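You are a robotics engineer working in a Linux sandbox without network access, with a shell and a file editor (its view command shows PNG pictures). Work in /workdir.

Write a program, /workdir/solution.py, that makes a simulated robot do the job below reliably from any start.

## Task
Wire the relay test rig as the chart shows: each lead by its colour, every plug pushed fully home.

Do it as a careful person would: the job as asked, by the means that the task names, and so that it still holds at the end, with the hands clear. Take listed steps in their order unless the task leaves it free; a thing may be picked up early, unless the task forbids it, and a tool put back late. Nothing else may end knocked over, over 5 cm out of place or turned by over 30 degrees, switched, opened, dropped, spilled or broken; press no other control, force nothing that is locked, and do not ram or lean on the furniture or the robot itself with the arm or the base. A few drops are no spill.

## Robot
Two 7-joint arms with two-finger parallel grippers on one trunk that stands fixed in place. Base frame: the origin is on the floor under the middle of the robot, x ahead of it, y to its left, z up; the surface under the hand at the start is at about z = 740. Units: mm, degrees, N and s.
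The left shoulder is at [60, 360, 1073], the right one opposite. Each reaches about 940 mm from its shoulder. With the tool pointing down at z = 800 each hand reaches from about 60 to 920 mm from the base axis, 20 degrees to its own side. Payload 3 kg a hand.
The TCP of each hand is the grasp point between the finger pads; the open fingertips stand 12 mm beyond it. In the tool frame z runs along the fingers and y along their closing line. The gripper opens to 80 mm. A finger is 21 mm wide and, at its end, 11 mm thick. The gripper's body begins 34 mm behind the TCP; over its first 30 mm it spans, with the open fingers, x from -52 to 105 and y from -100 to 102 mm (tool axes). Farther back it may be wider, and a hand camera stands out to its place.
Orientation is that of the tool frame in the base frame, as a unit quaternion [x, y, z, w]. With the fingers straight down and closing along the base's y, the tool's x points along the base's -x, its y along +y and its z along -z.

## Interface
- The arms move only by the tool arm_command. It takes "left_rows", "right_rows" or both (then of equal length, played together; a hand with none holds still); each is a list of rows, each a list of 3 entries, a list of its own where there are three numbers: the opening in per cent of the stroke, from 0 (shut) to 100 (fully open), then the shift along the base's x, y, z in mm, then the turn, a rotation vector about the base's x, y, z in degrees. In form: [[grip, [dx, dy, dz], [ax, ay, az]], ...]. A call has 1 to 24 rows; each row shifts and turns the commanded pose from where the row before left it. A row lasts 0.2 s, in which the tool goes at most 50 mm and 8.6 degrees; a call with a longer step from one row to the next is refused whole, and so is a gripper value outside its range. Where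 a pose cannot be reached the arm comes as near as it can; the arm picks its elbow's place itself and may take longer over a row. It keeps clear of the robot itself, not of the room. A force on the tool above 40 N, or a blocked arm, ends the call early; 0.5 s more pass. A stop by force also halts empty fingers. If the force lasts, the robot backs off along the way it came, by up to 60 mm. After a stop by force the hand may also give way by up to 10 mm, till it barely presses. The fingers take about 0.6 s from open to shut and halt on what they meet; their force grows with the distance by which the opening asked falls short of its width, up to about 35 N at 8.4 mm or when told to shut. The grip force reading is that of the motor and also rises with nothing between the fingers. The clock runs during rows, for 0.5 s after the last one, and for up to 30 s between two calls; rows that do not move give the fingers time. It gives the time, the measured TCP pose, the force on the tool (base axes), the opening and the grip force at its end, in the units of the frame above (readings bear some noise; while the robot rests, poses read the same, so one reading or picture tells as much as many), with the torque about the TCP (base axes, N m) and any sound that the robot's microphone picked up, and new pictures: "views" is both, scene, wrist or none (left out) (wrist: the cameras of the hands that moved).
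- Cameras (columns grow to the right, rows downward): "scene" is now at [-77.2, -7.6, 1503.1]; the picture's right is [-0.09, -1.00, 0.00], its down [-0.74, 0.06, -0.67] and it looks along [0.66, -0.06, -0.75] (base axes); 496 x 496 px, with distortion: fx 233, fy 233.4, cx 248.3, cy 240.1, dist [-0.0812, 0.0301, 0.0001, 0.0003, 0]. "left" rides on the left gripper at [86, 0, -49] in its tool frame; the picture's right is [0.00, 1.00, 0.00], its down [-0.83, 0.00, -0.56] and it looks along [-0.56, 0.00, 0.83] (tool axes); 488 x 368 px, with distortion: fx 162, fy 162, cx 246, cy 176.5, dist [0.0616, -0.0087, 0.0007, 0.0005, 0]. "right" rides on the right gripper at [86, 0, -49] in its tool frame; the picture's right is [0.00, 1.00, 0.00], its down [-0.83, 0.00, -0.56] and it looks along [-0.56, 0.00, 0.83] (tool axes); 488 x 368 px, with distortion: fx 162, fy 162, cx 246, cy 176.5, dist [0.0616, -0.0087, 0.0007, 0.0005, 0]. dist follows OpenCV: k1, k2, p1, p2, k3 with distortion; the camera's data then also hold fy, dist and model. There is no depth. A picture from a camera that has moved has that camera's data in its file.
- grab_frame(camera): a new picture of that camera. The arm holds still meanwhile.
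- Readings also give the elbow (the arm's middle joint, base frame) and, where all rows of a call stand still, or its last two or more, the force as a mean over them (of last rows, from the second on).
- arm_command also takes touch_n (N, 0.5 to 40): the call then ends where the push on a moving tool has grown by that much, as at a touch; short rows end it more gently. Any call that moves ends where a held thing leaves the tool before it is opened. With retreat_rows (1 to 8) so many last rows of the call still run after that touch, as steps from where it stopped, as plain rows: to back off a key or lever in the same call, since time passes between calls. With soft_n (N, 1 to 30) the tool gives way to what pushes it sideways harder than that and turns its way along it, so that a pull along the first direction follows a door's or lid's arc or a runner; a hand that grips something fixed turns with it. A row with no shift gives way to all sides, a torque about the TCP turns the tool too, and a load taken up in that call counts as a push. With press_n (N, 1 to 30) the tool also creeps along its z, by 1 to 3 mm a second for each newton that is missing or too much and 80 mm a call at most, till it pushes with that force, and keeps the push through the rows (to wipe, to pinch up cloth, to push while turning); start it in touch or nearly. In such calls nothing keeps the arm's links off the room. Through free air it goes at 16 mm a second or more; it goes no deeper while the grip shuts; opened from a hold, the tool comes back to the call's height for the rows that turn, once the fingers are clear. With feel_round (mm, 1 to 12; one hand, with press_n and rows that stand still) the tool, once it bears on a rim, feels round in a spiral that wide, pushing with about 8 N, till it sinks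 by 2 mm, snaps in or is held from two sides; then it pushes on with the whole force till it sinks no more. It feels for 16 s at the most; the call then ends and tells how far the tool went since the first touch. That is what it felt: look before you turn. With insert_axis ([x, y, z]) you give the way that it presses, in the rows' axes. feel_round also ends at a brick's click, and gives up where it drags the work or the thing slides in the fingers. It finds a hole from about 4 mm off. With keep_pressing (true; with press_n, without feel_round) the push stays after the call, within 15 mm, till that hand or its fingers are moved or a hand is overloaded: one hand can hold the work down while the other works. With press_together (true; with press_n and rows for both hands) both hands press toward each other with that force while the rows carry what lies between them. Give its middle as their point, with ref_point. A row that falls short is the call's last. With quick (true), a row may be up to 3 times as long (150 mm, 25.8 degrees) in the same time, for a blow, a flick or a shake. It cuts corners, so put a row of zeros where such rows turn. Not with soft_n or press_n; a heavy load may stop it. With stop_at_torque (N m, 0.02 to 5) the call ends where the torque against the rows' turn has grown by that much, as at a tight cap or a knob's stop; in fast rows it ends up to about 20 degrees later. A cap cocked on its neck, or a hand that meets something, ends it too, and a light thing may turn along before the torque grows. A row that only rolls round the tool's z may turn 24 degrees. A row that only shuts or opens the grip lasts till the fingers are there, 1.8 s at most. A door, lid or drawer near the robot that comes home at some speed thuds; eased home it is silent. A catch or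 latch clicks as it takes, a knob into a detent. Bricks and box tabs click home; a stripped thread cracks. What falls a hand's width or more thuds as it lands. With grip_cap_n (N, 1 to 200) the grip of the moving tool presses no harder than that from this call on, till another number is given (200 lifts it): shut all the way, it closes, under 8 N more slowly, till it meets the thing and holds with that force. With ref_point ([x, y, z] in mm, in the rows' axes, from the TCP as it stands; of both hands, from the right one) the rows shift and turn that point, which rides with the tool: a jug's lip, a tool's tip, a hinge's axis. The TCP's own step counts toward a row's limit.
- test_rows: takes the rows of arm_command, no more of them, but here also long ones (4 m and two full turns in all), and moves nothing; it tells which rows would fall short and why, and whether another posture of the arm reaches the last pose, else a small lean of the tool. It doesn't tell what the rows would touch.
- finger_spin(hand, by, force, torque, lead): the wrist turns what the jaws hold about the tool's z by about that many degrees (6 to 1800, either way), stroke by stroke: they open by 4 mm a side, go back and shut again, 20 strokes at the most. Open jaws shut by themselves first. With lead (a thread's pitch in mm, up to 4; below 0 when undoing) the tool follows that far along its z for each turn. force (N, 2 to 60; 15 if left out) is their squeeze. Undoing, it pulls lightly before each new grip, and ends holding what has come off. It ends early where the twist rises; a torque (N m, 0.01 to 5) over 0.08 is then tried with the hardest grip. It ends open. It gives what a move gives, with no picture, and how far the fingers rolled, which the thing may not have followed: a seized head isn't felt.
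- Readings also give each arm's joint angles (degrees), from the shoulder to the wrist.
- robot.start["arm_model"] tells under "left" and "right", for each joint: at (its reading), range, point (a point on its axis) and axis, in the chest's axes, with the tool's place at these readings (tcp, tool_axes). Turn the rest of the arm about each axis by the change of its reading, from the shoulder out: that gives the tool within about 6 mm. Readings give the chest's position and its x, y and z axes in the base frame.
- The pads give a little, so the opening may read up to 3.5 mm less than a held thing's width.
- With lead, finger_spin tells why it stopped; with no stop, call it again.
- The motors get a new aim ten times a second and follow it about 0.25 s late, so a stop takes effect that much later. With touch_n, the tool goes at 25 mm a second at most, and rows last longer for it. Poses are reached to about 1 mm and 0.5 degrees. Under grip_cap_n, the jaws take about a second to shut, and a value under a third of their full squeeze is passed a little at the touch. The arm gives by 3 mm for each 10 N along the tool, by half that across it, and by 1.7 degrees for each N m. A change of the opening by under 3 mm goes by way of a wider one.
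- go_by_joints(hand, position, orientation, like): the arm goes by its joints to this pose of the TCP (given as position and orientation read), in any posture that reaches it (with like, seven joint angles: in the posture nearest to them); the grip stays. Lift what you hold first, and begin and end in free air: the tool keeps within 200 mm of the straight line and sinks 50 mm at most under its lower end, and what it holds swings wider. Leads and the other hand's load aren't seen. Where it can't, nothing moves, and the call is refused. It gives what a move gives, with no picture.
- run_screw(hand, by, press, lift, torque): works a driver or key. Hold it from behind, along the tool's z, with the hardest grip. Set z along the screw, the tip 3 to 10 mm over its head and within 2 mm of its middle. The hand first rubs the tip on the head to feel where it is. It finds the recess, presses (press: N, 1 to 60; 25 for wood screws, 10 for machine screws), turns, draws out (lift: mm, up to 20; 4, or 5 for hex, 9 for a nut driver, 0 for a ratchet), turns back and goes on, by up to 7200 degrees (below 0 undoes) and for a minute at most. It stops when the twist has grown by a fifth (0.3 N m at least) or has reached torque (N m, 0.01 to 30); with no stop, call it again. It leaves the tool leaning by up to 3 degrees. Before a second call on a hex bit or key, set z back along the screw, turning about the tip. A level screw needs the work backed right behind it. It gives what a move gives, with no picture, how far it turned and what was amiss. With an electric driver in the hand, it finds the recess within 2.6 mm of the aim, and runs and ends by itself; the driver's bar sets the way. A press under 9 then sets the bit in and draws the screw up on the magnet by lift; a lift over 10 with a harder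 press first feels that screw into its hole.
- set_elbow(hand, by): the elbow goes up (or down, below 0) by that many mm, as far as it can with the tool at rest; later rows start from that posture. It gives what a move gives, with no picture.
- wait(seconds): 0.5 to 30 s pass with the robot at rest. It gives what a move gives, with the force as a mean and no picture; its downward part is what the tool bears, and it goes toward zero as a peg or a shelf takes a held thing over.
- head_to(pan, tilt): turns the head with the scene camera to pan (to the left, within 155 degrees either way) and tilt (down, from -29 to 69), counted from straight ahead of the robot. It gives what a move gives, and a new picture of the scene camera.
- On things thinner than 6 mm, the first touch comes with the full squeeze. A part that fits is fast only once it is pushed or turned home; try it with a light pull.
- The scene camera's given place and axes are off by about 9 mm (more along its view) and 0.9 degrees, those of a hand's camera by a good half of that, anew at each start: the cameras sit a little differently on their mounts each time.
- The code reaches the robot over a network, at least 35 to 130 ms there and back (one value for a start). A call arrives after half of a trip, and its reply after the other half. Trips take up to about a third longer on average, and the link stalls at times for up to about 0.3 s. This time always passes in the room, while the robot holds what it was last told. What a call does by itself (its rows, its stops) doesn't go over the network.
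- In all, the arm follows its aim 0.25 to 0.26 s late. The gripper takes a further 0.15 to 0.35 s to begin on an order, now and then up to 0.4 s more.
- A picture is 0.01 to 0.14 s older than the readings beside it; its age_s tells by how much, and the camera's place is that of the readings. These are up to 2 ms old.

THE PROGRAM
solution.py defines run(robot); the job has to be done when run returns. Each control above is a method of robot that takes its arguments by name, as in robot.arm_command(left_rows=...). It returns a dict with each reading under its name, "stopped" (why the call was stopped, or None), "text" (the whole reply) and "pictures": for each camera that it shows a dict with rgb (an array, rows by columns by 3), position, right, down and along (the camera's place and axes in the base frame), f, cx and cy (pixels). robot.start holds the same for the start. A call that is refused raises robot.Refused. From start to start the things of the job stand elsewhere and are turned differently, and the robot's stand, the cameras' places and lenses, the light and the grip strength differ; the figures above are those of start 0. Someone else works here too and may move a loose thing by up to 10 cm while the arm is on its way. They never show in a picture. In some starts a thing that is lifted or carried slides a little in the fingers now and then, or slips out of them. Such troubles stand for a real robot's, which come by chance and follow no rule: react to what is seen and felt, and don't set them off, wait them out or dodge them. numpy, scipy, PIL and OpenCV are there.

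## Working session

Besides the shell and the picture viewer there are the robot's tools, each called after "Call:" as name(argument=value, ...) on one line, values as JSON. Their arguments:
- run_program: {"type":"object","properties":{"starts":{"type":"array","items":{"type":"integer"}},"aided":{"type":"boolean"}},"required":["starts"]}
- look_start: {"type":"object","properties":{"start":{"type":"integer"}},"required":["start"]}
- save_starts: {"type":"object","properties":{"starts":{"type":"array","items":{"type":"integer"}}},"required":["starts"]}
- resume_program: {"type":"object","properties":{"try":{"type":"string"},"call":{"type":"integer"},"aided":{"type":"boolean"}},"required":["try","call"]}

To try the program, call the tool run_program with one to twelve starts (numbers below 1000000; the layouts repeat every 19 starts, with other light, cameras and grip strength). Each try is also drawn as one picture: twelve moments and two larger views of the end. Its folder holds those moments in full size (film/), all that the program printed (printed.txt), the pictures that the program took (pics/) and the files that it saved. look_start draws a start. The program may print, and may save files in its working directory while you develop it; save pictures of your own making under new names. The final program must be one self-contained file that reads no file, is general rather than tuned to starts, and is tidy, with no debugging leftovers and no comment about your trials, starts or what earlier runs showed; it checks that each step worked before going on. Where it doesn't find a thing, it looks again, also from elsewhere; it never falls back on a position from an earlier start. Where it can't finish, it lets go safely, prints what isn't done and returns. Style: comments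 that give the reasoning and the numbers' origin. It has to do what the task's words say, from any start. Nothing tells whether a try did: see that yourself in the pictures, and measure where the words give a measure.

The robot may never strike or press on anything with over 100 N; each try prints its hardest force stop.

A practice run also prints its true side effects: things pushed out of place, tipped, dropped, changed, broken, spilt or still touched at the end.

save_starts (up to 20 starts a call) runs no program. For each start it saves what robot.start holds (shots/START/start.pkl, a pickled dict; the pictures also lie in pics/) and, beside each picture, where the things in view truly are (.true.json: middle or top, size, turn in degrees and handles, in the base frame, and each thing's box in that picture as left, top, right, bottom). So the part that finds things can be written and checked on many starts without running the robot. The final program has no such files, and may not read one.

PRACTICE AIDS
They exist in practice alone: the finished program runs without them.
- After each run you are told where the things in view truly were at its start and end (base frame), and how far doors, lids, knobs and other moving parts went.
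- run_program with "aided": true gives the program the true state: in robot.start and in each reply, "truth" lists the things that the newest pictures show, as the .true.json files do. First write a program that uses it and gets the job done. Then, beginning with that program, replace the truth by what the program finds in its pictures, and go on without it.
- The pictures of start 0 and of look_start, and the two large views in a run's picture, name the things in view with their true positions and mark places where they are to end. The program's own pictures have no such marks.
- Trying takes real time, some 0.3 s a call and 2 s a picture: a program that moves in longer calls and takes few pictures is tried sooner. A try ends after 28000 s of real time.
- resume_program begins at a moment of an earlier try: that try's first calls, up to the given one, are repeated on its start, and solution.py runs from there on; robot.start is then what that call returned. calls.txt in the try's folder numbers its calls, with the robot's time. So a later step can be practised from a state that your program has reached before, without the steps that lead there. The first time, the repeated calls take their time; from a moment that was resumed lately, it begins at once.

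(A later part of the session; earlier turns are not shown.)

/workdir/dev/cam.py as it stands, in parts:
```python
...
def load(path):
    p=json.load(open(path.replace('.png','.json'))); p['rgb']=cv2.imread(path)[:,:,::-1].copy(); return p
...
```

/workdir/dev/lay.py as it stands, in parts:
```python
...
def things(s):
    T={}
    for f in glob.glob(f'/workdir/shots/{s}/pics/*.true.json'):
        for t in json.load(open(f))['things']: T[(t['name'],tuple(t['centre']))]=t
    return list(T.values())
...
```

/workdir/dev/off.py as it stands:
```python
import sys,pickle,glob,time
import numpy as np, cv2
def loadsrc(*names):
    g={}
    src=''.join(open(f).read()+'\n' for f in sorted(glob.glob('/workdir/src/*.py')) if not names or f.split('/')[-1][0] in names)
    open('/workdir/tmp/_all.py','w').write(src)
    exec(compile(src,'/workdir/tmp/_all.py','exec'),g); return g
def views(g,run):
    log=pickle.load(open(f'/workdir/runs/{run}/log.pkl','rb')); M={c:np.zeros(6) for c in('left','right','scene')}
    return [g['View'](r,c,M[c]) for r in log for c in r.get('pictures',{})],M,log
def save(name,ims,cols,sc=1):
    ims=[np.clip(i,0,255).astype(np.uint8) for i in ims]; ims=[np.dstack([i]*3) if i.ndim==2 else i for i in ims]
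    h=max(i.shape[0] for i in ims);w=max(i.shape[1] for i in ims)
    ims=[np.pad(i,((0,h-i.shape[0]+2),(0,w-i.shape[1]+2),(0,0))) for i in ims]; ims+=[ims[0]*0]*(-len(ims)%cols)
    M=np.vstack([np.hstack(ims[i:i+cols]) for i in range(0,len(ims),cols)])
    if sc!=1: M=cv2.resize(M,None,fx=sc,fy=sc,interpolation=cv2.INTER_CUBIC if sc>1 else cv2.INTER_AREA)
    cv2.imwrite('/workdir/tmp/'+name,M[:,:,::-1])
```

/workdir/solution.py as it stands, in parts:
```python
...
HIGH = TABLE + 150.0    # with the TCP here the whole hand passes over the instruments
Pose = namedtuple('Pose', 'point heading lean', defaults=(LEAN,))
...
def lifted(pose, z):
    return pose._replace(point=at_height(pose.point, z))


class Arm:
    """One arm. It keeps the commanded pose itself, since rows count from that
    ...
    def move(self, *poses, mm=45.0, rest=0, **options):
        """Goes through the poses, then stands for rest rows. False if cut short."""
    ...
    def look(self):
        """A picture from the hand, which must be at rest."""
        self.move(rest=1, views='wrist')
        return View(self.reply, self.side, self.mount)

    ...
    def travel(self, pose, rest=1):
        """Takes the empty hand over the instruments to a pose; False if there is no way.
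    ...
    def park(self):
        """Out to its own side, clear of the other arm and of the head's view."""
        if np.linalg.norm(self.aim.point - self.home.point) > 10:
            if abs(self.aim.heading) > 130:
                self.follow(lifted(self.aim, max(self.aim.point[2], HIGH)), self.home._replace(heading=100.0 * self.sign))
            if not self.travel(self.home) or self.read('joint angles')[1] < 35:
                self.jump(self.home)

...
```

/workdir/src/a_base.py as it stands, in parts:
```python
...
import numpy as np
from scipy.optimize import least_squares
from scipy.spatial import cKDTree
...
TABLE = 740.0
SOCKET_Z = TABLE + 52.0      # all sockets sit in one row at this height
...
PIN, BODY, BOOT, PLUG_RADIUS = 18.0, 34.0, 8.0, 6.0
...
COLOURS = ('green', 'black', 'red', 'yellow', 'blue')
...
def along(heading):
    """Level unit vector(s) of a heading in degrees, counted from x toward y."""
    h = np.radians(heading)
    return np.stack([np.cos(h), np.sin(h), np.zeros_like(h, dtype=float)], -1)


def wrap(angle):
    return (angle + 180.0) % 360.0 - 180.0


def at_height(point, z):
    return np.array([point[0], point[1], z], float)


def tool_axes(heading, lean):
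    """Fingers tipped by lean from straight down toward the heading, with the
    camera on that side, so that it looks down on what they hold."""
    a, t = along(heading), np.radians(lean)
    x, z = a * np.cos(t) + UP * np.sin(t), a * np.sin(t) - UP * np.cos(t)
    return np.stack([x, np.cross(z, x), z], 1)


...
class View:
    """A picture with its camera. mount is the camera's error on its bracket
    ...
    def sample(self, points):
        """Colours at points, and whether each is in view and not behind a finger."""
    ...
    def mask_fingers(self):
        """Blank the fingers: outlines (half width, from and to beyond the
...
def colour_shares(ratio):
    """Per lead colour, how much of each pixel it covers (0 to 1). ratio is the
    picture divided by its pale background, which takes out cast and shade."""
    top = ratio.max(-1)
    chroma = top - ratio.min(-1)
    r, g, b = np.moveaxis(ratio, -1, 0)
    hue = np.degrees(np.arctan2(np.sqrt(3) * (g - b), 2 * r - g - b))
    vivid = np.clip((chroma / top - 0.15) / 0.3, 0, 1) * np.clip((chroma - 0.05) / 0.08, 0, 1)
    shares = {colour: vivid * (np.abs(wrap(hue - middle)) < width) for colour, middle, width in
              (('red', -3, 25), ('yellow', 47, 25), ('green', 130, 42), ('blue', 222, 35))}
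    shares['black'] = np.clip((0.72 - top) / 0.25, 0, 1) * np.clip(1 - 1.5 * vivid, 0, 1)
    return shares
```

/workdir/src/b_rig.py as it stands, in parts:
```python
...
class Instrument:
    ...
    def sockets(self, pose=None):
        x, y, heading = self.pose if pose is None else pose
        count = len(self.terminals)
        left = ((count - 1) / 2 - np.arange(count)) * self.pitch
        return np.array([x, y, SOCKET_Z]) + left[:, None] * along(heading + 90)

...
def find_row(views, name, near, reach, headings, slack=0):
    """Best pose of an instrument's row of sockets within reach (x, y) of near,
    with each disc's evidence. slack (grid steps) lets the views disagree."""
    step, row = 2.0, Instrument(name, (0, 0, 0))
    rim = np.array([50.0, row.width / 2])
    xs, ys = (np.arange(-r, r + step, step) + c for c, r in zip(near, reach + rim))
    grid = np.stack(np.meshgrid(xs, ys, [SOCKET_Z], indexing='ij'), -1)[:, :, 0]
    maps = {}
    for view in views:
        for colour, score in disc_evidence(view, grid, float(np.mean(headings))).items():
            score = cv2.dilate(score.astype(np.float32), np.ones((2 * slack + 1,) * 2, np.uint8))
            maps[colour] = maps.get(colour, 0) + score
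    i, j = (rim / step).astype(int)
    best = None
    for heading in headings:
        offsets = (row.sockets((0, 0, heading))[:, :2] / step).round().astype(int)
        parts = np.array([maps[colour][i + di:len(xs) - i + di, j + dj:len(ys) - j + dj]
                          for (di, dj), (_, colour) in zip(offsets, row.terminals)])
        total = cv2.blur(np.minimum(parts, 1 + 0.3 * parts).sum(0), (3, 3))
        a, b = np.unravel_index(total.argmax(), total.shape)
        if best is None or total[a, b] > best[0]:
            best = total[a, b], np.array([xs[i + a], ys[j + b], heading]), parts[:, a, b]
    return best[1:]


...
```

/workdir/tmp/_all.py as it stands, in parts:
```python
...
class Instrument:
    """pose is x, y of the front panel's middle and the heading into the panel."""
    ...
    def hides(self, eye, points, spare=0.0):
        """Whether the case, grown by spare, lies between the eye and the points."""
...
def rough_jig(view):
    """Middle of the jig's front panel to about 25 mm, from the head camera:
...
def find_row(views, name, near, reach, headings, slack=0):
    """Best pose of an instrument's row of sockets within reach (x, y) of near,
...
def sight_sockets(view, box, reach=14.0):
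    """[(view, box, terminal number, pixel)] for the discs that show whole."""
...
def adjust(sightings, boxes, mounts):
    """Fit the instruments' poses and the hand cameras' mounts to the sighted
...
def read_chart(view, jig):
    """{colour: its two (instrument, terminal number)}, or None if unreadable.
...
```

```bash
cd /workdir/src && cat > d_leads.py <<'EOF'

# ---------------------------------------------------------------------------
# The leads on the table
# ---------------------------------------------------------------------------
class Plug(namedtuple('Plug', 'colour middle heading fit')):
    """middle is that of the body, heading the way the pin points."""

    def at(self, ahead):
        return self.middle + np.asarray(ahead)[..., None] * along(self.heading)


def patch(ahead, aside):
    return np.stack(np.meshgrid(ahead, aside, indexing='ij'), -1).reshape(-1, 2).astype(float)


def placed(shape, point, heading):
    """Points (ahead, to the left) put down at a point and heading; both may be arrays."""
    heading = np.asarray(heading, float)
    return (np.asarray(point)[..., None, :2] + shape[:, :1] * along(heading)[..., None, :2]
            + shape[:, 1:] * along(heading + 90)[..., None, :2])


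class Scan:
    """A picture laid flat on a level plane, 1 mm a pixel, split by lead colour."""

    def __init__(self, view, boxes, low, high, z=TABLE + PLUG_RADIUS):
        self.low, self.z, self.eye = np.floor(low[:2]), z, view.pose()[0]
        x, y = np.meshgrid(*(np.arange(a, b) for a, b in zip(self.low, high)), indexing='ij')
        points = np.stack([x, y, np.full_like(x, z)], -1)
        rgb, seen = view.sample(points)
        self.range = np.linalg.norm(points - self.eye, axis=-1)
        seen &= self.range < 1.9 * (self.eye[2] - z)      # within 58 degrees of straight down
        for box in boxes:
            seen[seen] = ~box.hides(self.eye, points[seen], 3.0)
        self.seen = seen
        bright = rgb[seen & (rgb.sum(-1) >= np.median(rgb[seen].sum(-1)))] if seen.any() else np.ones((1, 3))
        ratio = rgb / np.median(bright, 0)
        # The bare table's brightness: what is left when dark things under 31 mm wide are closed over.
        level = np.where(seen, cv2.blur(ratio.min(-1), (3, 3)), 0).astype(np.float32)
        bare = cv2.morphologyEx(level, cv2.MORPH_CLOSE, cv2.getStructuringElement(cv2.MORPH_ELLIPSE, (31, 31)))
        shares = colour_shares(ratio / np.maximum(bare, 0.3)[..., None])
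        self.shares = {colour: (share * seen).astype(np.float32) for colour, share in shares.items()}
        self.shares['black'] *= bare > 0.4
        self.any = np.clip(sum(self.shares.values()), 0, 1)

    def read(self, layer, points):
        index = np.moveaxis(points[..., :2] - self.low, -1, 0)
        return map_coordinates(layer.astype(np.float32, copy=False), index, order=1)

    def plugs(self, colour):
        """The plugs of a colour, best first: a bar as wide as a plug's body, with
        its colour at neither side nor in front, and the lead going on behind."""
        own = self.shares[colour]
        covered = np.maximum(own, 0.6 * self.any)     # another lead may lie across it
        thick = cv2.blur(own, (9, 9))
        seeds = np.argwhere(thick[::2, ::2] > 0.7) * 2 + self.low
        seeds = seeds[np.argsort(-self.read(cv2.blur(own, (21, 21)), seeds))[:2500]]
        body, tail = patch(np.arange(-15, 16, 5), (-4, 0, 4)), patch((-22, -26, -30), (-1.5, 1.5))
        flanks = patch(np.arange(-15, 16, 7.5), (-10, 10))
        front, waist = patch((22, 26), (-5, -3.5, 3.5, 5)), patch((-24, -28), (-6, 6))
        lead = patch((23, 29, 35, 40), (-1, 1))
        headings = np.arange(-180, 180, 10.0)

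        def mean(layer, shape):
            return self.read(layer, placed(shape, seeds[:, None], headings)).mean(-1)

        if not len(seeds):
            return []
        fill = 0.5 * (mean(own, body) + mean(covered, body))
        shape = fill - 0.6 * mean(own, flanks) - 0.35 * mean(own, front) - 0.2 * mean(own, waist)
        score = shape + 0.25 * (mean(covered, tail) - mean(own, lead))
        score[(fill < 0.7) | (shape < 0.55)] = 0
        found = []
        while score.max() > 0.6:
            n, k = np.unravel_index(score.argmax(), score.shape)
            plug = self._refine(Plug(colour, at_height(seeds[n], self.z), headings[k], score[n, k]))
            score[np.linalg.norm(seeds - seeds[n], axis=1) < 22] = 0
            if self.read(self.seen, placed(patch((-22, 0, 24), (-6, 6)), plug.middle, plug.heading)).min() > 0.9:
                found.append(plug)
        return found

    def _refine(self, plug):
        """Centres the plug on its body's outline and sets it by the shoulder."""
        own = self.shares[plug.colour]
        ahead, aside = np.arange(-13, 14, 2.0), np.arange(-10, 10.1, 0.5)
        for _ in range(3):
            cut = self.read(own, placed(patch(ahead, aside), plug.middle, plug.heading)).reshape(len(ahead), -1)
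            width = cut.sum(1) + 1e-6
            whole = np.exp(-((width - np.percentile(width, 65)) / 3) ** 2) + 0.02
            slope, offset = np.polyfit(ahead, cut @ aside / width, 1, w=whole)
            plug = plug._replace(middle=plug.middle + offset * along(plug.heading + 90),
                                 heading=plug.heading + np.degrees(np.arctan(slope)))
            ends = np.arange(8, 26, 0.5)
            cut = self.read(own, placed(patch(ends, (-4, 4)), plug.middle, plug.heading)).reshape(len(ends), -1)
            shoulder = ends[0] + 0.5 * np.clip(cut.max(1) / 0.9, 0, 1).sum()
            # Seen at a slant, the body's height draws its outline out.
            sight = plug.at(BODY / 2) - self.eye
            shoulder -= 0.8 * PLUG_RADIUS * abs(sight @ along(plug.heading) / sight[2])
            plug = plug._replace(middle=plug.at(float(np.clip(shoulder - BODY / 2, -2, 2))))
        return plug._replace(heading=wrap(plug.heading))
EOF
sed -i 's/^from scipy.optimize/from scipy.ndimage import map_coordinates\nfrom scipy.optimize/' a_base.py
cd ../dev && cat > t4.py <<'EOF'
from off import *
import lay
g=loadsrc('a','b','c','d'); globals().update(g)
np.set_printoptions(precision=2,suppress=True,linewidth=200)
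def calib(run):
    V,M,log=views(g,run); st=pickle.load(open('../shots/%d/start.pkl'%(int(run.split('start')[1])%19),'rb'))
    import os
    cf='../tmp/cal_%s.pkl'%run
    A=[v for v in V if v.camera!='scene']; V=[v for v in A if v.tcp[2]<1000]; del M['scene']
    if os.path.exists(cf):
        P,m=pickle.load(open(cf,'rb')); boxes=[Instrument(n,p) for n,p in P]
        for k in m: M[k][:]=m[k]
    else:
        F=rough_jig(View(st,'scene',np.zeros(6))); boxes=[]
        for name,dy in (('jig',0),('supply',240),('meter',-240)):
            near=F if name=='jig' else boxes[0].pose[:2]+[0,dy]
            pose,ev=find_row(V,name,near,np.array([80.,70]),np.arange(-35,36,2.5),slack=2); boxes.append(Instrument(name,pose))
        for it in range(2):
            S=[s for v in V for b in boxes for s in sight_sockets(v,b)]
            r=adjust(S,boxes,M)
        print(run,len(S),'rms %.2f'%np.sqrt((r**2).mean()),[b.pose.round(0) for b in boxes],M['left'].round(1),M['right'].round(1))
        print('  ',[(t['centre'][:2],t['yaw']) for t in lay.things(int(run.split('start')[1])%19) if 'size' in t and t['size'][0]>100], [(b.pose[:2]+along(b.heading)[:2]*b.depth/2).round(1) for b in boxes[1:]], read_chart([v for v in A if v.tcp[2]>1000][0],boxes[0])=={'green': [('supply', 0), ('jig', 0)], 'black': [('supply', 1), ('jig', 2)], 'red': [('supply', 2), ('jig', 1)], 'yellow': [('jig', 4), ('meter', 2)], 'blue': [('jig', 5), ('meter', 1)]})
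        pickle.dump(([(b.name,b.pose) for b in boxes],M),open(cf,'wb'))
    for v in V: v.mask_fingers()
    return V,boxes
C={'green':(0,200,0),'black':(255,255,255),'red':(255,0,0),'yellow':(255,220,0),'blue':(60,90,255)}
def paint(sc,plugs=()):
    im=sum(sc.shares[c][...,None]*np.array(C[c]) for c in COLOURS)+(~sc.seen)[...,None]*50.
    im=np.ascontiguousarray(np.clip(im,0,255).astype(np.uint8))
    for p in plugs:
        q=(placed(np.array([[-17,-9],[-17,9],[17,9],[35,0],[17,-9.]]),p.middle,p.heading)-sc.low)[:,::-1]
        cv2.polylines(im,[(q*8).round().astype(np.int32)],True,(255,0,255),1,cv2.LINE_AA,3)
    return im[::-1,::-1]
if __name__=='__main__':
  ims=[]
  for run in sys.argv[1:]:
    V,boxes=calib(run); T=[t for t in lay.things(int(run.split('start')[1])%19) if 'plug' in t['name']]; hit=[0]*len(T); errs=[]
    for v in V:
        t0=time.time(); e=v.pose()[0]; j=boxes[0].pose
        sc=Scan(v,boxes,np.array([j[0]-340,e[1]-330]),np.array([j[0]+60,e[1]+330])); P=[p for c in COLOURS for p in sc.plugs(c)]
        for p in P:
            d=[np.linalg.norm(p.at(9)[:2]-t['centre'][:2]) if t['name'].startswith(p.colour) else 999 for t in T]; k=int(np.argmin(d))
            if d[k]<4: hit[k]+=1; errs.append((p.at(9)[:2]-T[k]['centre'][:2])@np.array([along(p.heading)[:2],along(p.heading+90)[:2]]).T)
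            else: print('   bad',len(ims),p.colour,p.middle.round(),round(p.heading),round(p.fit,2),round(d[k],1))
        ims.append(paint(sc,P))
    print(run,hit,np.mean(errs,0),np.std(errs,0),'%.1fs'%(time.time()-t0))
  save('a.png',ims[:12],3)
EOF
python t4.py 012_start18 012_start13 012_start14 012_start15 012_start10 012_start8 011_start9 010_start16 008_start0
```

```text
Traceback (most recent call last):
  File "/workdir/dev/t4.py", line 37, in <module>
    V,boxes=calib(run); T=[t for t in lay.things(int(run.split('start')[1])%19) if 'plug' in t['name']]; hit=[0]*len(T); errs=[]
            ~~~~~^^^^^
  File "/workdir/dev/t4.py", line 17, in calib
    pose,ev=find_row(V,name,near,np.array([80.,70]),np.arange(-35,36,2.5),slack=2); boxes.append(Instrument(name,pose))
            ~~~~~~~~^^^^^^^^^^^^^^^^^^^^^^^^^^^^^^^^^^^^^^^^^^^^^^^^^^^^^^^^^^^^^^
  File "/workdir/tmp/_all.py", line 232, in find_row
    parts = np.array([maps[colour][i + di:len(xs) - i + di, j + dj:len(ys) - j + dj]
ValueError: setting an array element with a sequence. The requested array has an inhomogeneous shape after 1 dimensions. The detected shape was (6,) + inhomogeneous part.
```

View /workdir/tmp/a.png

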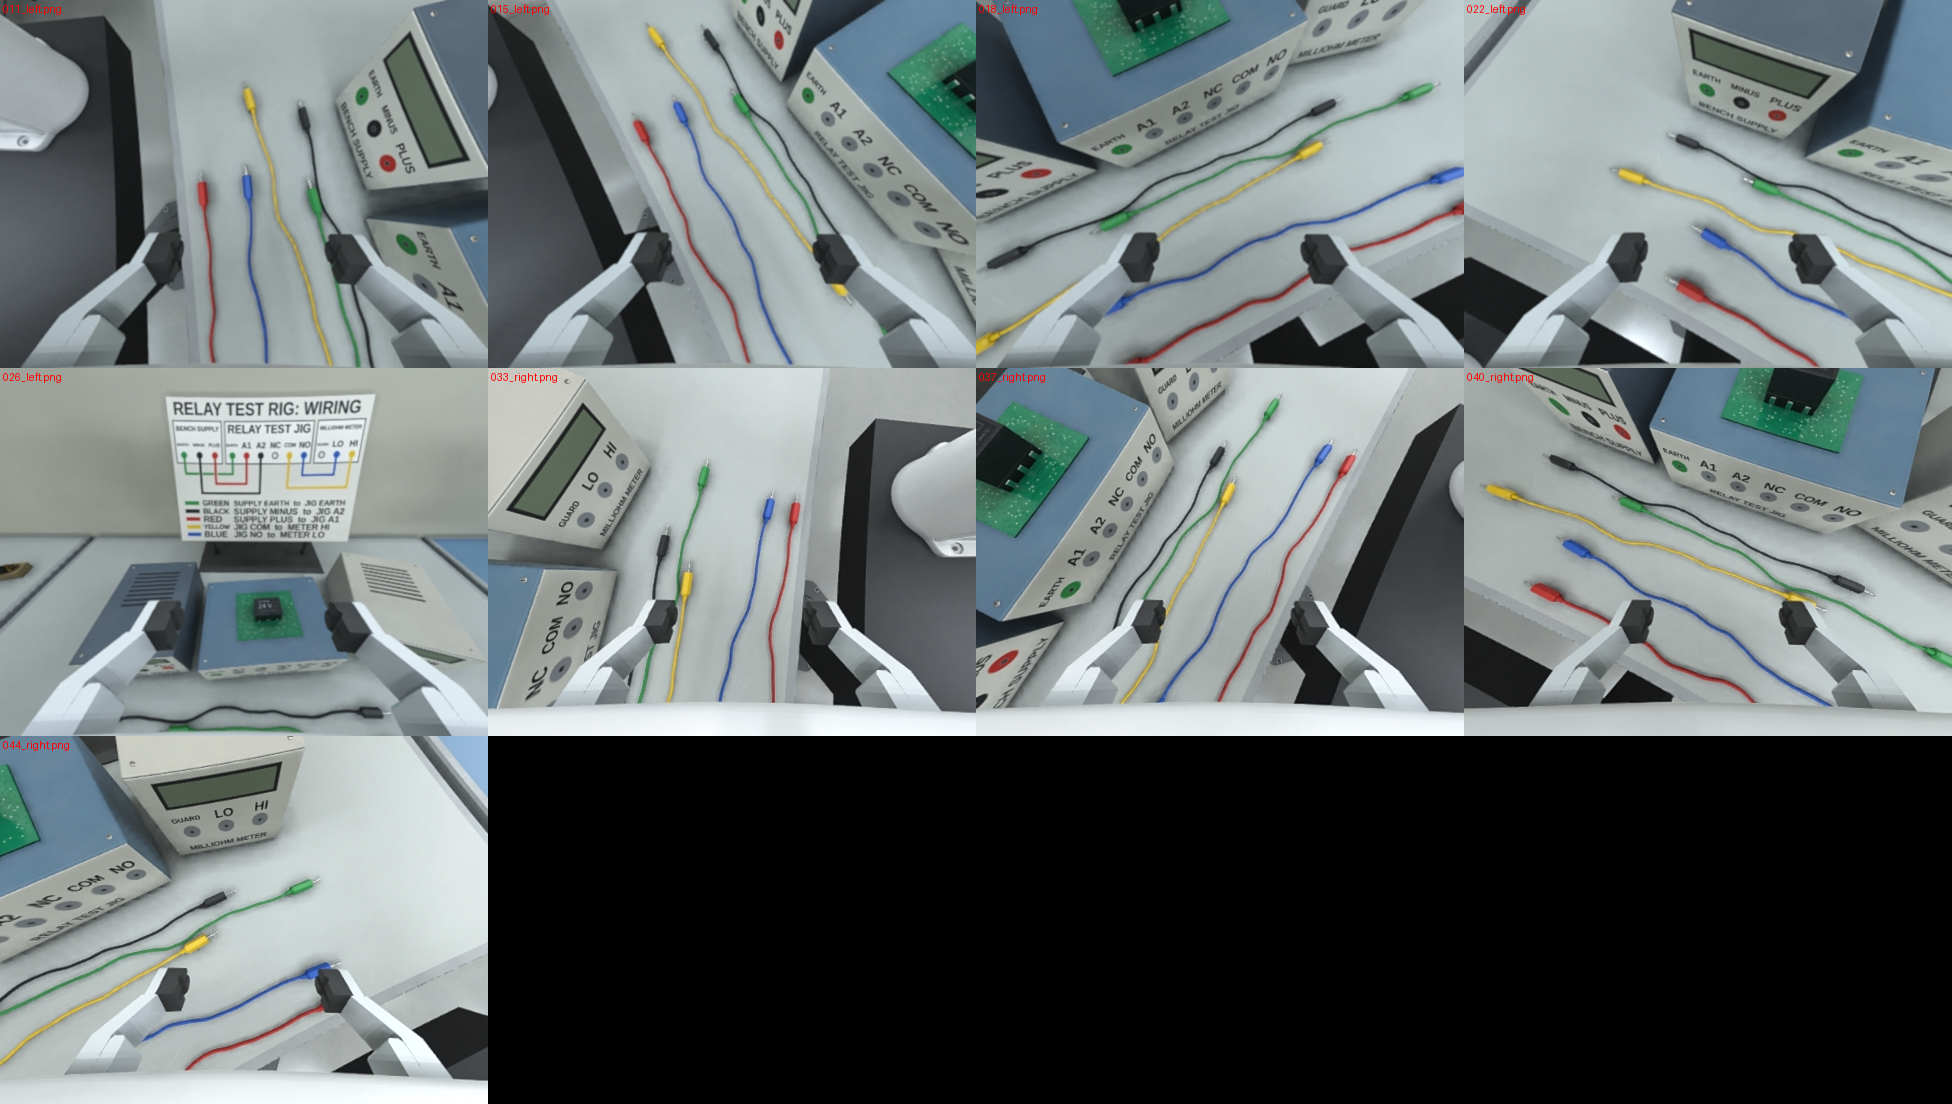

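```bash
cd /workdir/src && python - <<'EOF'
s=open('b_rig.py').read()
s=s.replace("    rim = np.array([50.0, row.width / 2])\n","    rim = np.max([np.abs(row.sockets((0, 0, h))[0, :2]) for h in headings], 0) + 2 * step\n")
open('b_rig.py','w').write(s)
EOF
cd ../dev; python t4.py 012_start18 012_start13 012_start14 012_start15 012_start10 012_start8 011_start9 010_start16 008_start0
```

```text
012_start18 54 rms 0.19 [array([557.,  19.,  -1.]), array([578., 262.,  -3.]), array([ 585., -210.,  -27.])] [-1.5  9.7  9.   0.5 -0.1  0.3] [-1.7  7.2 -4.6 -0.4  0.   0.2]
   [([673.0, 256.0], -93.0)] [array([673.1, 255.9]), array([ 669.7, -253.3])] True
   bad 2 black [488. 264. 746.] -85 0.76 31.0
   bad 2 yellow [461. -72. 746.] -109 1.23 9.3
   bad 2 yellow [469. -50. 746.] 69 0.75 31.8
   bad 5 black [ 517. -156.  746.] 101 0.72 40.1
   bad 5 red [ 367. -172.  746.] 91 0.81 30.2
   bad 5 yellow [463. -71. 746.] -110 1.22 8.2
   bad 6 black [487. 266. 746.] -85 0.82 29.3
   bad 6 red [364. 258. 746.] -90 0.64 32.0
012_start18 [3, 4, 2, 0, 4, 2, 2, 1, 5, 5] [ 0.73 -0.08] [0.92 0.62] 0.5s
012_start13 59 rms 0.22 [array([743., -26.,   5.]), array([715., 202.,   5.]), array([ 733., -272.,   -1.])] [ 6.   2.6  0.3  0.1  0.3 -0.6] [ 0.2  1.1  7.1 -0.1  0.1  0.4]
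   [([810.0, 212.0], -85.0)] [array([809.2, 211.3]), array([ 827.6, -274. ])] True
   bad 8 black [667. 260. 746.] 94 1.16 4.4
   bad 8 yellow [616. 203. 746.] -85 0.62 43.0
   bad 8 blue [633. 331. 746.] -101 0.61 34.0
   bad 9 black [668. 236. 746.] -88 0.83 38.5
   bad 9 red [484. 228. 746.] -85 0.65 32.0
   bad 9 yellow [616. 211. 746.] -88 0.62 34.7
   bad 10 black [669. 242. 746.] -87 0.81 32.2
   bad 10 black [ 699. -185.  746.] 95 0.67 31.2
   bad 12 black [ 701. -204.  746.] -83 1.19 6.4
   bad 12 black [ 697. -177.  746.] 94 0.68 39.3
   bad 13 black [ 697. -178.  746.] 101 0.8 38.6
   bad 13 yellow [ 625. -216.  746.] 91 0.6 30.1
   bad 14 black [669. 236. 746.] -85 0.75 38.0
   bad 14 red [487. 220. 746.] -80 0.77 40.1
   bad 14 yellow [616. 208. 746.] -86 0.66 38.3
012_start13 [2, 4, 2, 5, 4, 3, 4, 4, 4, 4] [ 0.69 -0.27] [0.81 1.  ] 0.6s
012_start14 49 rms 0.18 [array([755.,  23.,   7.]), array([750., 257.,   2.]), array([ 794., -221.,   -0.])] [-0.7 -3.9 -0.4  0.1  0.  -0.1] [ 1.5  2.4  6.1  0.2 -0.2 -0.2]
   [([890.0, -221.0], -90.0)] [array([844.5, 259.3]), array([ 889.4, -221. ])] True
   bad 17 yellow [671. 204. 746.] -93 0.7 31.9
   bad 18 green [ 610. -229.  746.] -90 0.73 7.0
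   bad 18 black [724. 286. 746.] -87 0.77 29.1
   bad 18 yellow [ 648. -222.  746.] 87 0.84 33.4
   bad 19 blue [587. 363. 746.] -92 0.6 35.8
   bad 20 black [ 734. -133.  746.] 96 0.72 43.1
   bad 21 black [ 734. -130.  746.] 95 0.68 46.1
   bad 21 red [ 578. -284.  746.] 91 0.64 31.0
   bad 21 yellow [ 648. -224.  746.] 86 0.61 31.0
   bad 22 black [724. 284. 746.] -88 0.84 30.9
   bad 22 black [ 735. -134.  746.] 97 0.63 42.0
   bad 23 black [ 735. -135.  746.] 98 0.61 41.1
012_start14 [3, 2, 2, 4, 4, 3, 4, 4, 5, 5] [0.39 0.14] [1.16 0.41] 0.4s
012_start15 54 rms 0.19 [array([607.,  32.,  -1.]), array([570., 268.,  -5.]), array([ 592., -203.,  -14.])] [3.5 6.5 6.6 0.3 0.  0.4] [ 1.8  0.7  5.8  0.3 -0.1  0.1]
   [([684.0, -226.0], -104.0)] [array([664.5, 260.4]), array([ 683.9, -226.3])] True
   bad 25 blue [443. 331. 746.] -90 0.62 30.0
   bad 26 yellow [ 491. -187.  746.] 95 0.63 30.1
   bad 28 red [ 391. -264.  746.] 93 0.63 31.1
   bad 29 black [ 525. -238.  746.] 97 0.67 41.1
   bad 29 yellow [ 490. -186.  746.] 95 0.7 31.1
   bad 29 blue [398. -90. 746.] 93 0.63 32.0
   bad 30 yellow [455. 243. 746.] -85 0.67 30.1
012_start15 [4, 2, 3, 4, 4, 2, 4, 4, 4, 4] [ 0.29 -0.26] [1.   0.54] 0.4s
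012_start10 51 rms 0.18 [array([609.,  81.,  -1.]), array([594., 319.,   1.]), array([ 572., -156.,   -6.])] [-1.2 -1.7  9.5  0.6 -0.2  0.3] [ 2.6  1.1  8.8 -0.6  0.1 -0.2]
   [([665.0, -166.0], -96.0)] [array([689.5, 320.3]), array([ 666.1, -166.4])] True
   bad 33 yellow [554. 188. 746.] -106 0.75 41.1
   bad 34 red [329. -77. 746.] 96 0.78 44.0
   bad 34 yellow [554. 188. 746.] -104 0.82 41.1
   bad 35 yellow [553. 184. 746.] -105 0.77 45.1
   bad 37 black [533. -81. 746.] 79 0.79 41.4
   bad 37 blue [ 400. -203.  746.] 92 0.65 29.0
   bad 38 black [531. -97. 746.] 77 0.81 25.5
   bad 38 yellow [553. 188. 746.] -104 0.84 41.1
012_start10 [2, 2, 3, 2, 4, 2, 4, 2, 5, 4] [ 0.75 -0.24] [0.71 0.75] 0.4s
012_start8 57 rms 0.22 [array([ 551., -114.,   -5.]), array([535., 121.,  -3.]), array([ 524., -350.,   -7.])] [-4.4  1.4 -2.4 -0.2 -0.3  0.1] [-6.9  0.9 -3.1 -0.4  0.2  0. ]
   [([630.0, 115.0], -93.0)] [array([630.1, 115.6]), array([ 618.5, -361.9])] True
   bad 42 red [ 316. -318.  746.] 97 0.82 38.3
   bad 42 blue [ 350. -368.  746.] 92 0.8 29.4
   bad 43 black [492.   4. 746.] 89 1.16 5.7
   bad 44 black [ 487. -434.  746.] 96 0.84 42.2
   bad 46 red [286.  96. 746.] -81 0.76 39.2
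   bad 46 blue [328.  64. 746.] -87 0.68 31.0
012_start8 [3, 4, 4, 3, 5, 2, 2, 3, 3, 2] [-0.07 -0.06] [1.23 0.45] 0.5s
011_start9 57 rms 0.20 [array([519., -34.,   5.]), array([519., 200.,   3.]), array([ 544., -261.,  -13.])] [-4.1  2.9  7.8  0.1 -0.2 -0.1] [-3.6 -0.5 -3.7  0.3 -0.1 -0.2]
   [([614.0, 204.0], -87.0)] [array([614.2, 204.3]), array([ 636.7, -281.9])] True
   bad 48 yellow [384. 284. 746.] -85 0.62 32.1
   bad 49 black [460. 229. 746.] -98 0.8 40.2
   bad 50 black [461. 229. 746.] -82 0.82 40.0
   bad 53 red [ 278. -281.  746.] 89 0.82 32.2
   bad 53 blue [ 321. -283.  746.] 86 0.7 30.0
   bad 54 black [461. 240. 746.] -87 0.78 29.1
   bad 54 blue [353. 144. 746.] -95 0.63 33.5
   bad 55 black [ 471. -181.  746.] 94 0.65 42.2
011_start9 [4, 2, 4, 2, 5, 3, 2, 4, 5, 5] [ 0.78 -0.24] [0.73 0.48] 0.6s
010_start16 32 rms 0.11 [array([514., -25.,   6.]), array([548., 206.,   8.]), array([ 531., -258.,   -5.])] [ 1.5 -0.7 13.3 -0.4  0.6 -0.5] [ 3.7 -4.5  2.   0.1 -0.5  0.2]
   [([625.0, -266.0], -95.0)] [array([642.5, 219.3]), array([ 625.5, -266.7])] False
   bad 56 black [474. 143. 746.] 85 1.14 7.4
   bad 57 yellow [ 438. -177.  746.] 92 0.77 37.1
   bad 57 blue [ 336. -181.  746.] 91 0.73 30.0
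   bad 58 black [474. 142. 746.] 87 1.12 6.0
   bad 59 black [ 453. -292.  746.] 89 0.87 45.1
   bad 60 yellow [ 439. -181.  746.] 93 0.78 33.2
   bad 60 blue [322. 251. 746.] -88 0.78 30.5
   bad 61 black [ 453. -299.  746.] 87 0.83 38.1
010_start16 [2, 1, 2, 3, 2, 2, 3, 4, 2, 2] [1.27 0.11] [0.79 0.68] 0.5s
008_start0 70 rms 0.20 [array([602.,  37.,  -4.]), array([578., 273.,  -2.]), array([ 564., -193.,   -7.])] [-2.7  0.7  1.3 -0.1 -0.2 -0. ] [-0.5 -3.9 -1.8  0.3  0.   1.1]
   [([673.0, 270.0], -92.0)] [array([673. , 270.1]), array([ 658.1, -204.7])] True
   bad 62 red [377. -85. 746.] 69 0.68 31.6
   bad 62 red [444. 332. 746.] -88 0.6 32.0
   bad 63 red [443. 333. 746.] -88 0.64 31.1
   bad 64 black [521. 296. 746.] -93 0.71 40.0
   bad 64 black [295. 137. 746.] -89 0.7 300.9
   bad 67 black [ 524. -129.  746.] 92 0.75 27.3
   bad 67 yellow [ 489. -194.  746.] 90 0.74 30.0
   bad 71 yellow [ 488. -192.  746.] 90 0.68 32.0
   bad 73 yellow [491. 239. 746.] -90 0.82 29.4
008_start0 [4, 3, 2, 3, 4, 3, 6, 6, 5, 5] [ 0.65 -0.33] [0.87 0.31] 0.4s
```

View /workdir/tmp/a.png

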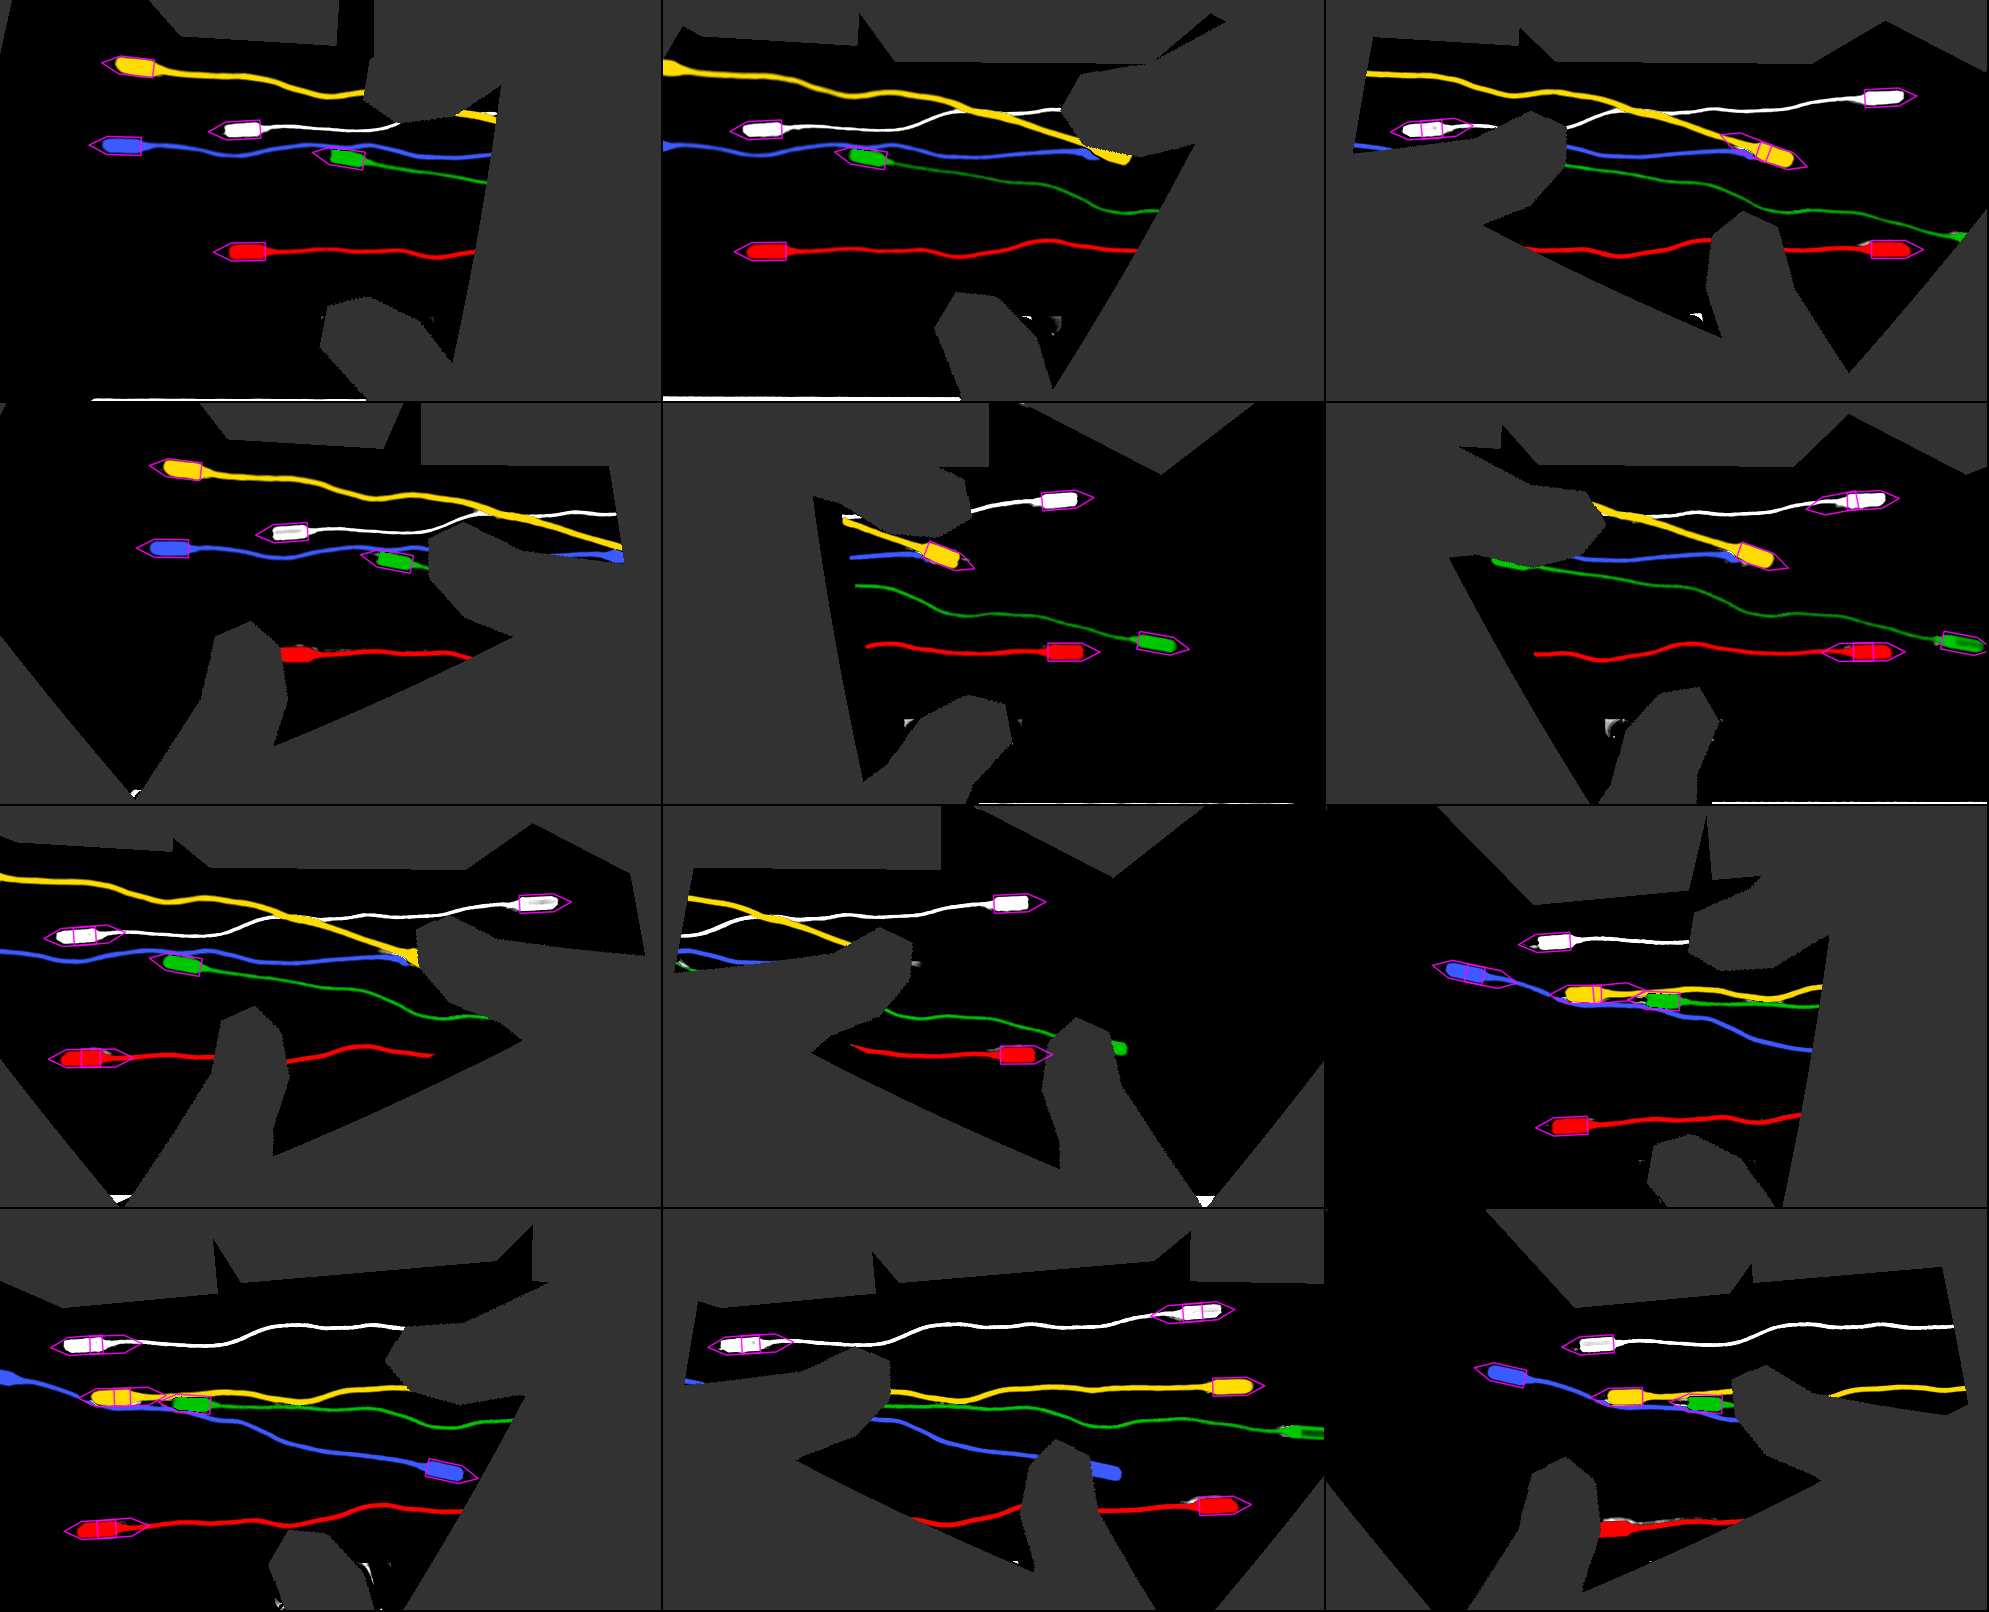

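```bash
cd /workdir/src && python - <<'EOF'
s=open('a_base.py').read()
i=s.index("    vivid = np.clip((chroma / top"); j=s.index("    return shares\n")
s=s[:i]+'''    coloured = np.clip((chroma - 0.05) / 0.08, 0, 1)
    # Per colour: its hue, how far that strays, and the saturation of a pixel half covered by it.
    shares = {colour: coloured * (np.abs(wrap(hue - middle)) < width) * np.clip(0.5 + (chroma / top - half) / 0.26, 0, 1)
              for colour, middle, width, half in (('red', -3, 25, 0.35), ('yellow', 47, 25, 0.40),
                                                  ('green', 130, 42, 0.24), ('blue', 222, 35, 0.32))}
    shares['black'] = np.clip((0.70 - top) / 0.22, 0, 1) * np.clip(1 - 1.5 * coloured * (chroma / top - 0.15) / 0.25, 0, 1)
'''+s[j:]
open('a_base.py','w').write(s)
s=open('d_leads.py').read()
s=s.replace("        while score.max() > 0.6:","        while score.max() > 0.75:")
s=s.replace("score[np.linalg.norm(seeds - seeds[n], axis=1) < 22] = 0","score[(np.linalg.norm(seeds - seeds[n], axis=1) < 22) | (np.linalg.norm(seeds - plug.at(-25.0)[:2], axis=1) < 22)] = 0")
s=s.replace("np.clip(cut.max(1) / 0.9, 0, 1).sum()","np.clip(cut.mean(1) / 0.9, 0, 1).sum()")
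open('d_leads.py','w').write(s)
EOF
cat > f_hand.py <<'EOF'

# ---------------------------------------------------------------------------
# Room for the hand
# ---------------------------------------------------------------------------
def hand_parts(opening):
    """The hand as boxes in the tool frame: x from, to, half width, z from, to."""
    return np.array([(-11, 11, opening / 2 + 12, -12, 12),      # fingertips
                     (-13, 13, opening / 2 + 35, -34, -12),     # shanks
                     (-32, 32, 104, -130, -34),                 # palm
                     (-52, 0, 18, -90, -45),                    # plug on the palm's back
                     (0, 86, 18, -80, -34), (0, 97, 18, -80, -46), (0, 106, 18, -80, -59),   # camera
                     (-70, 70, 70, -320, -130)], float)         # wrist


def obstacles(boxes, filled):
    """Points on the instruments' fronts and sides and on the plugs in them. A
    plug counts as reaching down to the table, as the hand comes from above."""
    points = []
    for box in boxes:
        half = box.width / 2
        outline = np.concatenate([patch([0], np.linspace(-half, half, int(half / 3))),
                                  patch(np.arange(6, box.depth, 12), (-half, half))])
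        walls = [(placed(outline, box.pose, box.heading), box.height)]
        for k, socket in enumerate(box.sockets()):
            if (box.name, k) in filled:
                outline = patch(-np.linspace(6, BODY + BOOT + 6, 7), (-7, 7))
                walls.append((placed(outline, socket, box.heading), SOCKET_Z - TABLE + 7))
        for xy, height in walls:
            points += [np.c_[xy, np.full(len(xy), TABLE + z)] for z in np.arange(height, 5, -12.0)]
    return np.concatenate(points)


def clearance(points, pose, opening):
    """Least distance (mm, below 0 inside) from the hand at a pose to the points."""
    local = (points - pose.point) @ tool_axes(pose.heading, pose.lean)
    local = local[(np.abs(local[:, :2]) < 140).all(1) & (local[:, 2] < 45) & (local[:, 2] > -350)]
    if not len(local):
        return 30.0
    x, y, z = local.T[:, :, None]
    x0, x1, half, z0, z1 = hand_parts(opening).T
    out = np.stack([np.maximum(x0 - x, x - x1), np.abs(y) - half, np.maximum(z0 - z, z - z1)])
    return min((np.sqrt((np.maximum(out, 0) ** 2).sum(0)) + np.minimum(out.max(0), 0)).min(), 30.0)
EOF
cd ../dev; python t4.py 012_start18 012_start13 012_start14 012_start15 012_start10 012_start8 011_start9 010_start16 008_start0
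cat > rec.py <<'EOF'

import pickle,time
class Rec:
    def __init__(s,r): s.r=r; s.log=[]; s.start=r.start; s.Refused=r.Refused
    def __getattr__(s,n):
        f=getattr(s.r,n)
        def g(**k):
            try: rep=f(**k)
            except s.Refused as e:
                say('  refused',n,np.round(k.get('position',0)),str(e)[:100]); raise
            if n!='test_rows':
                rep['call']=(n,k); s.log.append(rep)
                if rep['stopped'] or 'out of reach' in rep['text']: say('  !',n,rep['stopped'],[l[:160] for l in rep['text'].split('\n') if 'reach' in l])
            elif 'every row' not in rep['text']: say('  ?',rep['text'][:170])
            return rep
        return g
LOGF=open('q.txt','w')
def say(*a): print(*a,file=LOGF,flush=True)
np.set_printoptions(precision=1,suppress=True,linewidth=200)
EOF
cat > e9.py <<'EOF'
def survey(robot,arms):
    F=rough_jig(View(robot.start,'scene',np.zeros(6)))
    for a in arms: a.park()
    V=[]
    for a in arms:
        s=a.sign
        for dx,dy,z,h in ((-160,130,900,80),(-160,-10,900,60),(-130,20,890,-20)):
            if a.travel(Pose(np.array([F[0]+dx,F[1]+s*dy,z]),s*h)): V.append(a.look())
        a.park()
    boxes=[]
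    for name,dy in (('jig',0),('supply',240),('meter',-240)):
        near=F if name=='jig' else boxes[0].pose[:2]+[0,dy]
        pose,ev=find_row(V,name,near,np.array([80.,70]),np.arange(-35,36,2.5),slack=2); boxes.append(Instrument(name,pose))
    for it in range(2):
        S=[s for v in V for b in boxes for s in sight_sockets(v,b)]
        r=adjust(S,boxes,{a.side:a.mount for a in arms})
    for v in V: v.mask_fingers()
    return V,boxes
def fine(a,pose):
    for _ in range(3):
        e=pose.point-a.read('position')
        if np.abs(e).max()<0.6: break
        a.move(a.aim._replace(point=a.aim.point+e),rest=1)
    return e
def run(robot):
    robot=Rec(robot); arms=[Arm(robot,s) for s in ('left','right')]
    V,boxes=survey(robot,arms); obs=obstacles(boxes,{}); j=boxes[0].pose
    for a,v,deltas in ((arms[0],V[0],(68,60,45,60,30)),(arms[1],V[3],(68,68,52,60,40))):
        e=v.pose()[0]; sc=Scan(v,boxes,np.array([j[0]-340,e[1]-330]),np.array([j[0]+60,e[1]+330]))
        P=sorted([p for c in COLOURS for p in sc.plugs(c)[:1]],key=lambda p:-p.middle[0])
        for p,d in zip(P,deltas):
            hd=p.heading-a.sign*d; dr=np.radians(d)
            g=2*(max(7+5*np.sin(dr),3.5+11*np.sin(dr))+3.5)/np.cos(dr) if d<50 else max(50,2*(5.5+5*np.sin(dr))/np.cos(dr))
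            a.opening=g
            pose=Pose(at_height(p.middle,757.2),hd)
            if not a.travel(Pose(at_height(p.middle-along(hd)*20,HIGH-50),hd)): continue
            v=a.look(); s2=Scan(v,boxes,p.middle[:2]-120,p.middle[:2]+120); Q=[q for q in s2.plugs(p.colour) if np.linalg.norm(q.middle-p.middle)<40]
            if not Q: say('lost',p.colour); continue
            q=Q[0]; pose=Pose(at_height(q.at(-3.0 if d>50 else -6.),757.2),q.heading-a.sign*d); c=clearance(obs,pose,g)
            say(a.side,p.colour,q.middle,'hd %.0f delta %d g %.0f clear %.1f'%(q.heading,d,g,c))
            if c<2: continue
            a.move(lifted(pose,790),lifted(pose,768),rest=2); say('  err',fine(a,lifted(pose,768)))
            a.move(a.aim._replace(point=a.aim.point-[0,0,10.8]),mm=6,rest=2); a.look()
            say('  down',a.read('position')-pose.point,a.read('force'))
            a.opening=0; a.move(rest=2); a.look(); say('  shut',a.read('grip_width'),a.read('finger_force'),a.read('force'),a.read('position')-pose.point,a.reply['time'])
            a.move(lifted(a.aim,790),rest=1); a.look(); say('  up',a.read('grip_width'),[(t['centre']) for t in a.reply['truth'] if t['name']==p.colour+' banana plug'],a.read('position'))
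            a.move(lifted(a.aim,758),mm=15,rest=1); a.opening=g; a.move(rest=2); a.look(); a.move(lifted(a.aim,820))
        a.park()
    pickle.dump(robot.log,open('log.pkl','wb'))
EOF
cat ../src/[a-f]_*.py rec.py e9.py > ../solution.py
```

```text
   bad 2 yellow [461. -70. 746.] -109 1.24 8.0
   bad 5 yellow [464. -69. 746.] -110 1.24 6.9
012_start18 [3, 4, 2, 0, 4, 2, 2, 1, 5, 5] [-0.01 -0.05] [0.8 0.6] 0.4s
012_start13 [2, 4, 2, 5, 4, 3, 4, 4, 5, 5] [ 0.09 -0.23] [0.77 1.01] 0.5s
012_start14 [3, 2, 2, 4, 4, 4, 4, 4, 5, 5] [-0.41  0.16] [1.07 0.41] 0.5s
   bad 26 green [ 448. -261.  746.] -83 1.07 6.8
   bad 29 green [ 447. -264.  746.] -83 0.96 4.1
   bad 29 black [ 527. -256.  746.] -86 1.01 5.3
012_start15 [4, 2, 3, 4, 4, 2, 4, 4, 4, 3] [-0.34 -0.25] [0.84 0.57] 0.6s
   bad 38 black [530. -99. 746.] 76 0.79 23.7
012_start10 [2, 2, 3, 2, 4, 2, 4, 2, 5, 4] [-0.06 -0.24] [0.57 0.75] 0.5s
012_start8 [3, 4, 4, 3, 5, 2, 2, 3, 4, 2] [-0.65 -0.04] [1.09 0.45] 0.5s
011_start9 [4, 2, 4, 2, 5, 3, 2, 3, 5, 5] [ 0.09 -0.21] [0.59 0.47] 0.5s
010_start16 [2, 1, 2, 3, 2, 2, 3, 4, 4, 2] [0.62 0.13] [1.04 0.67] 0.5s
008_start0 [4, 3, 2, 3, 4, 3, 6, 6, 5, 5] [ 0.04 -0.34] [0.57 0.3 ] 0.4s
```

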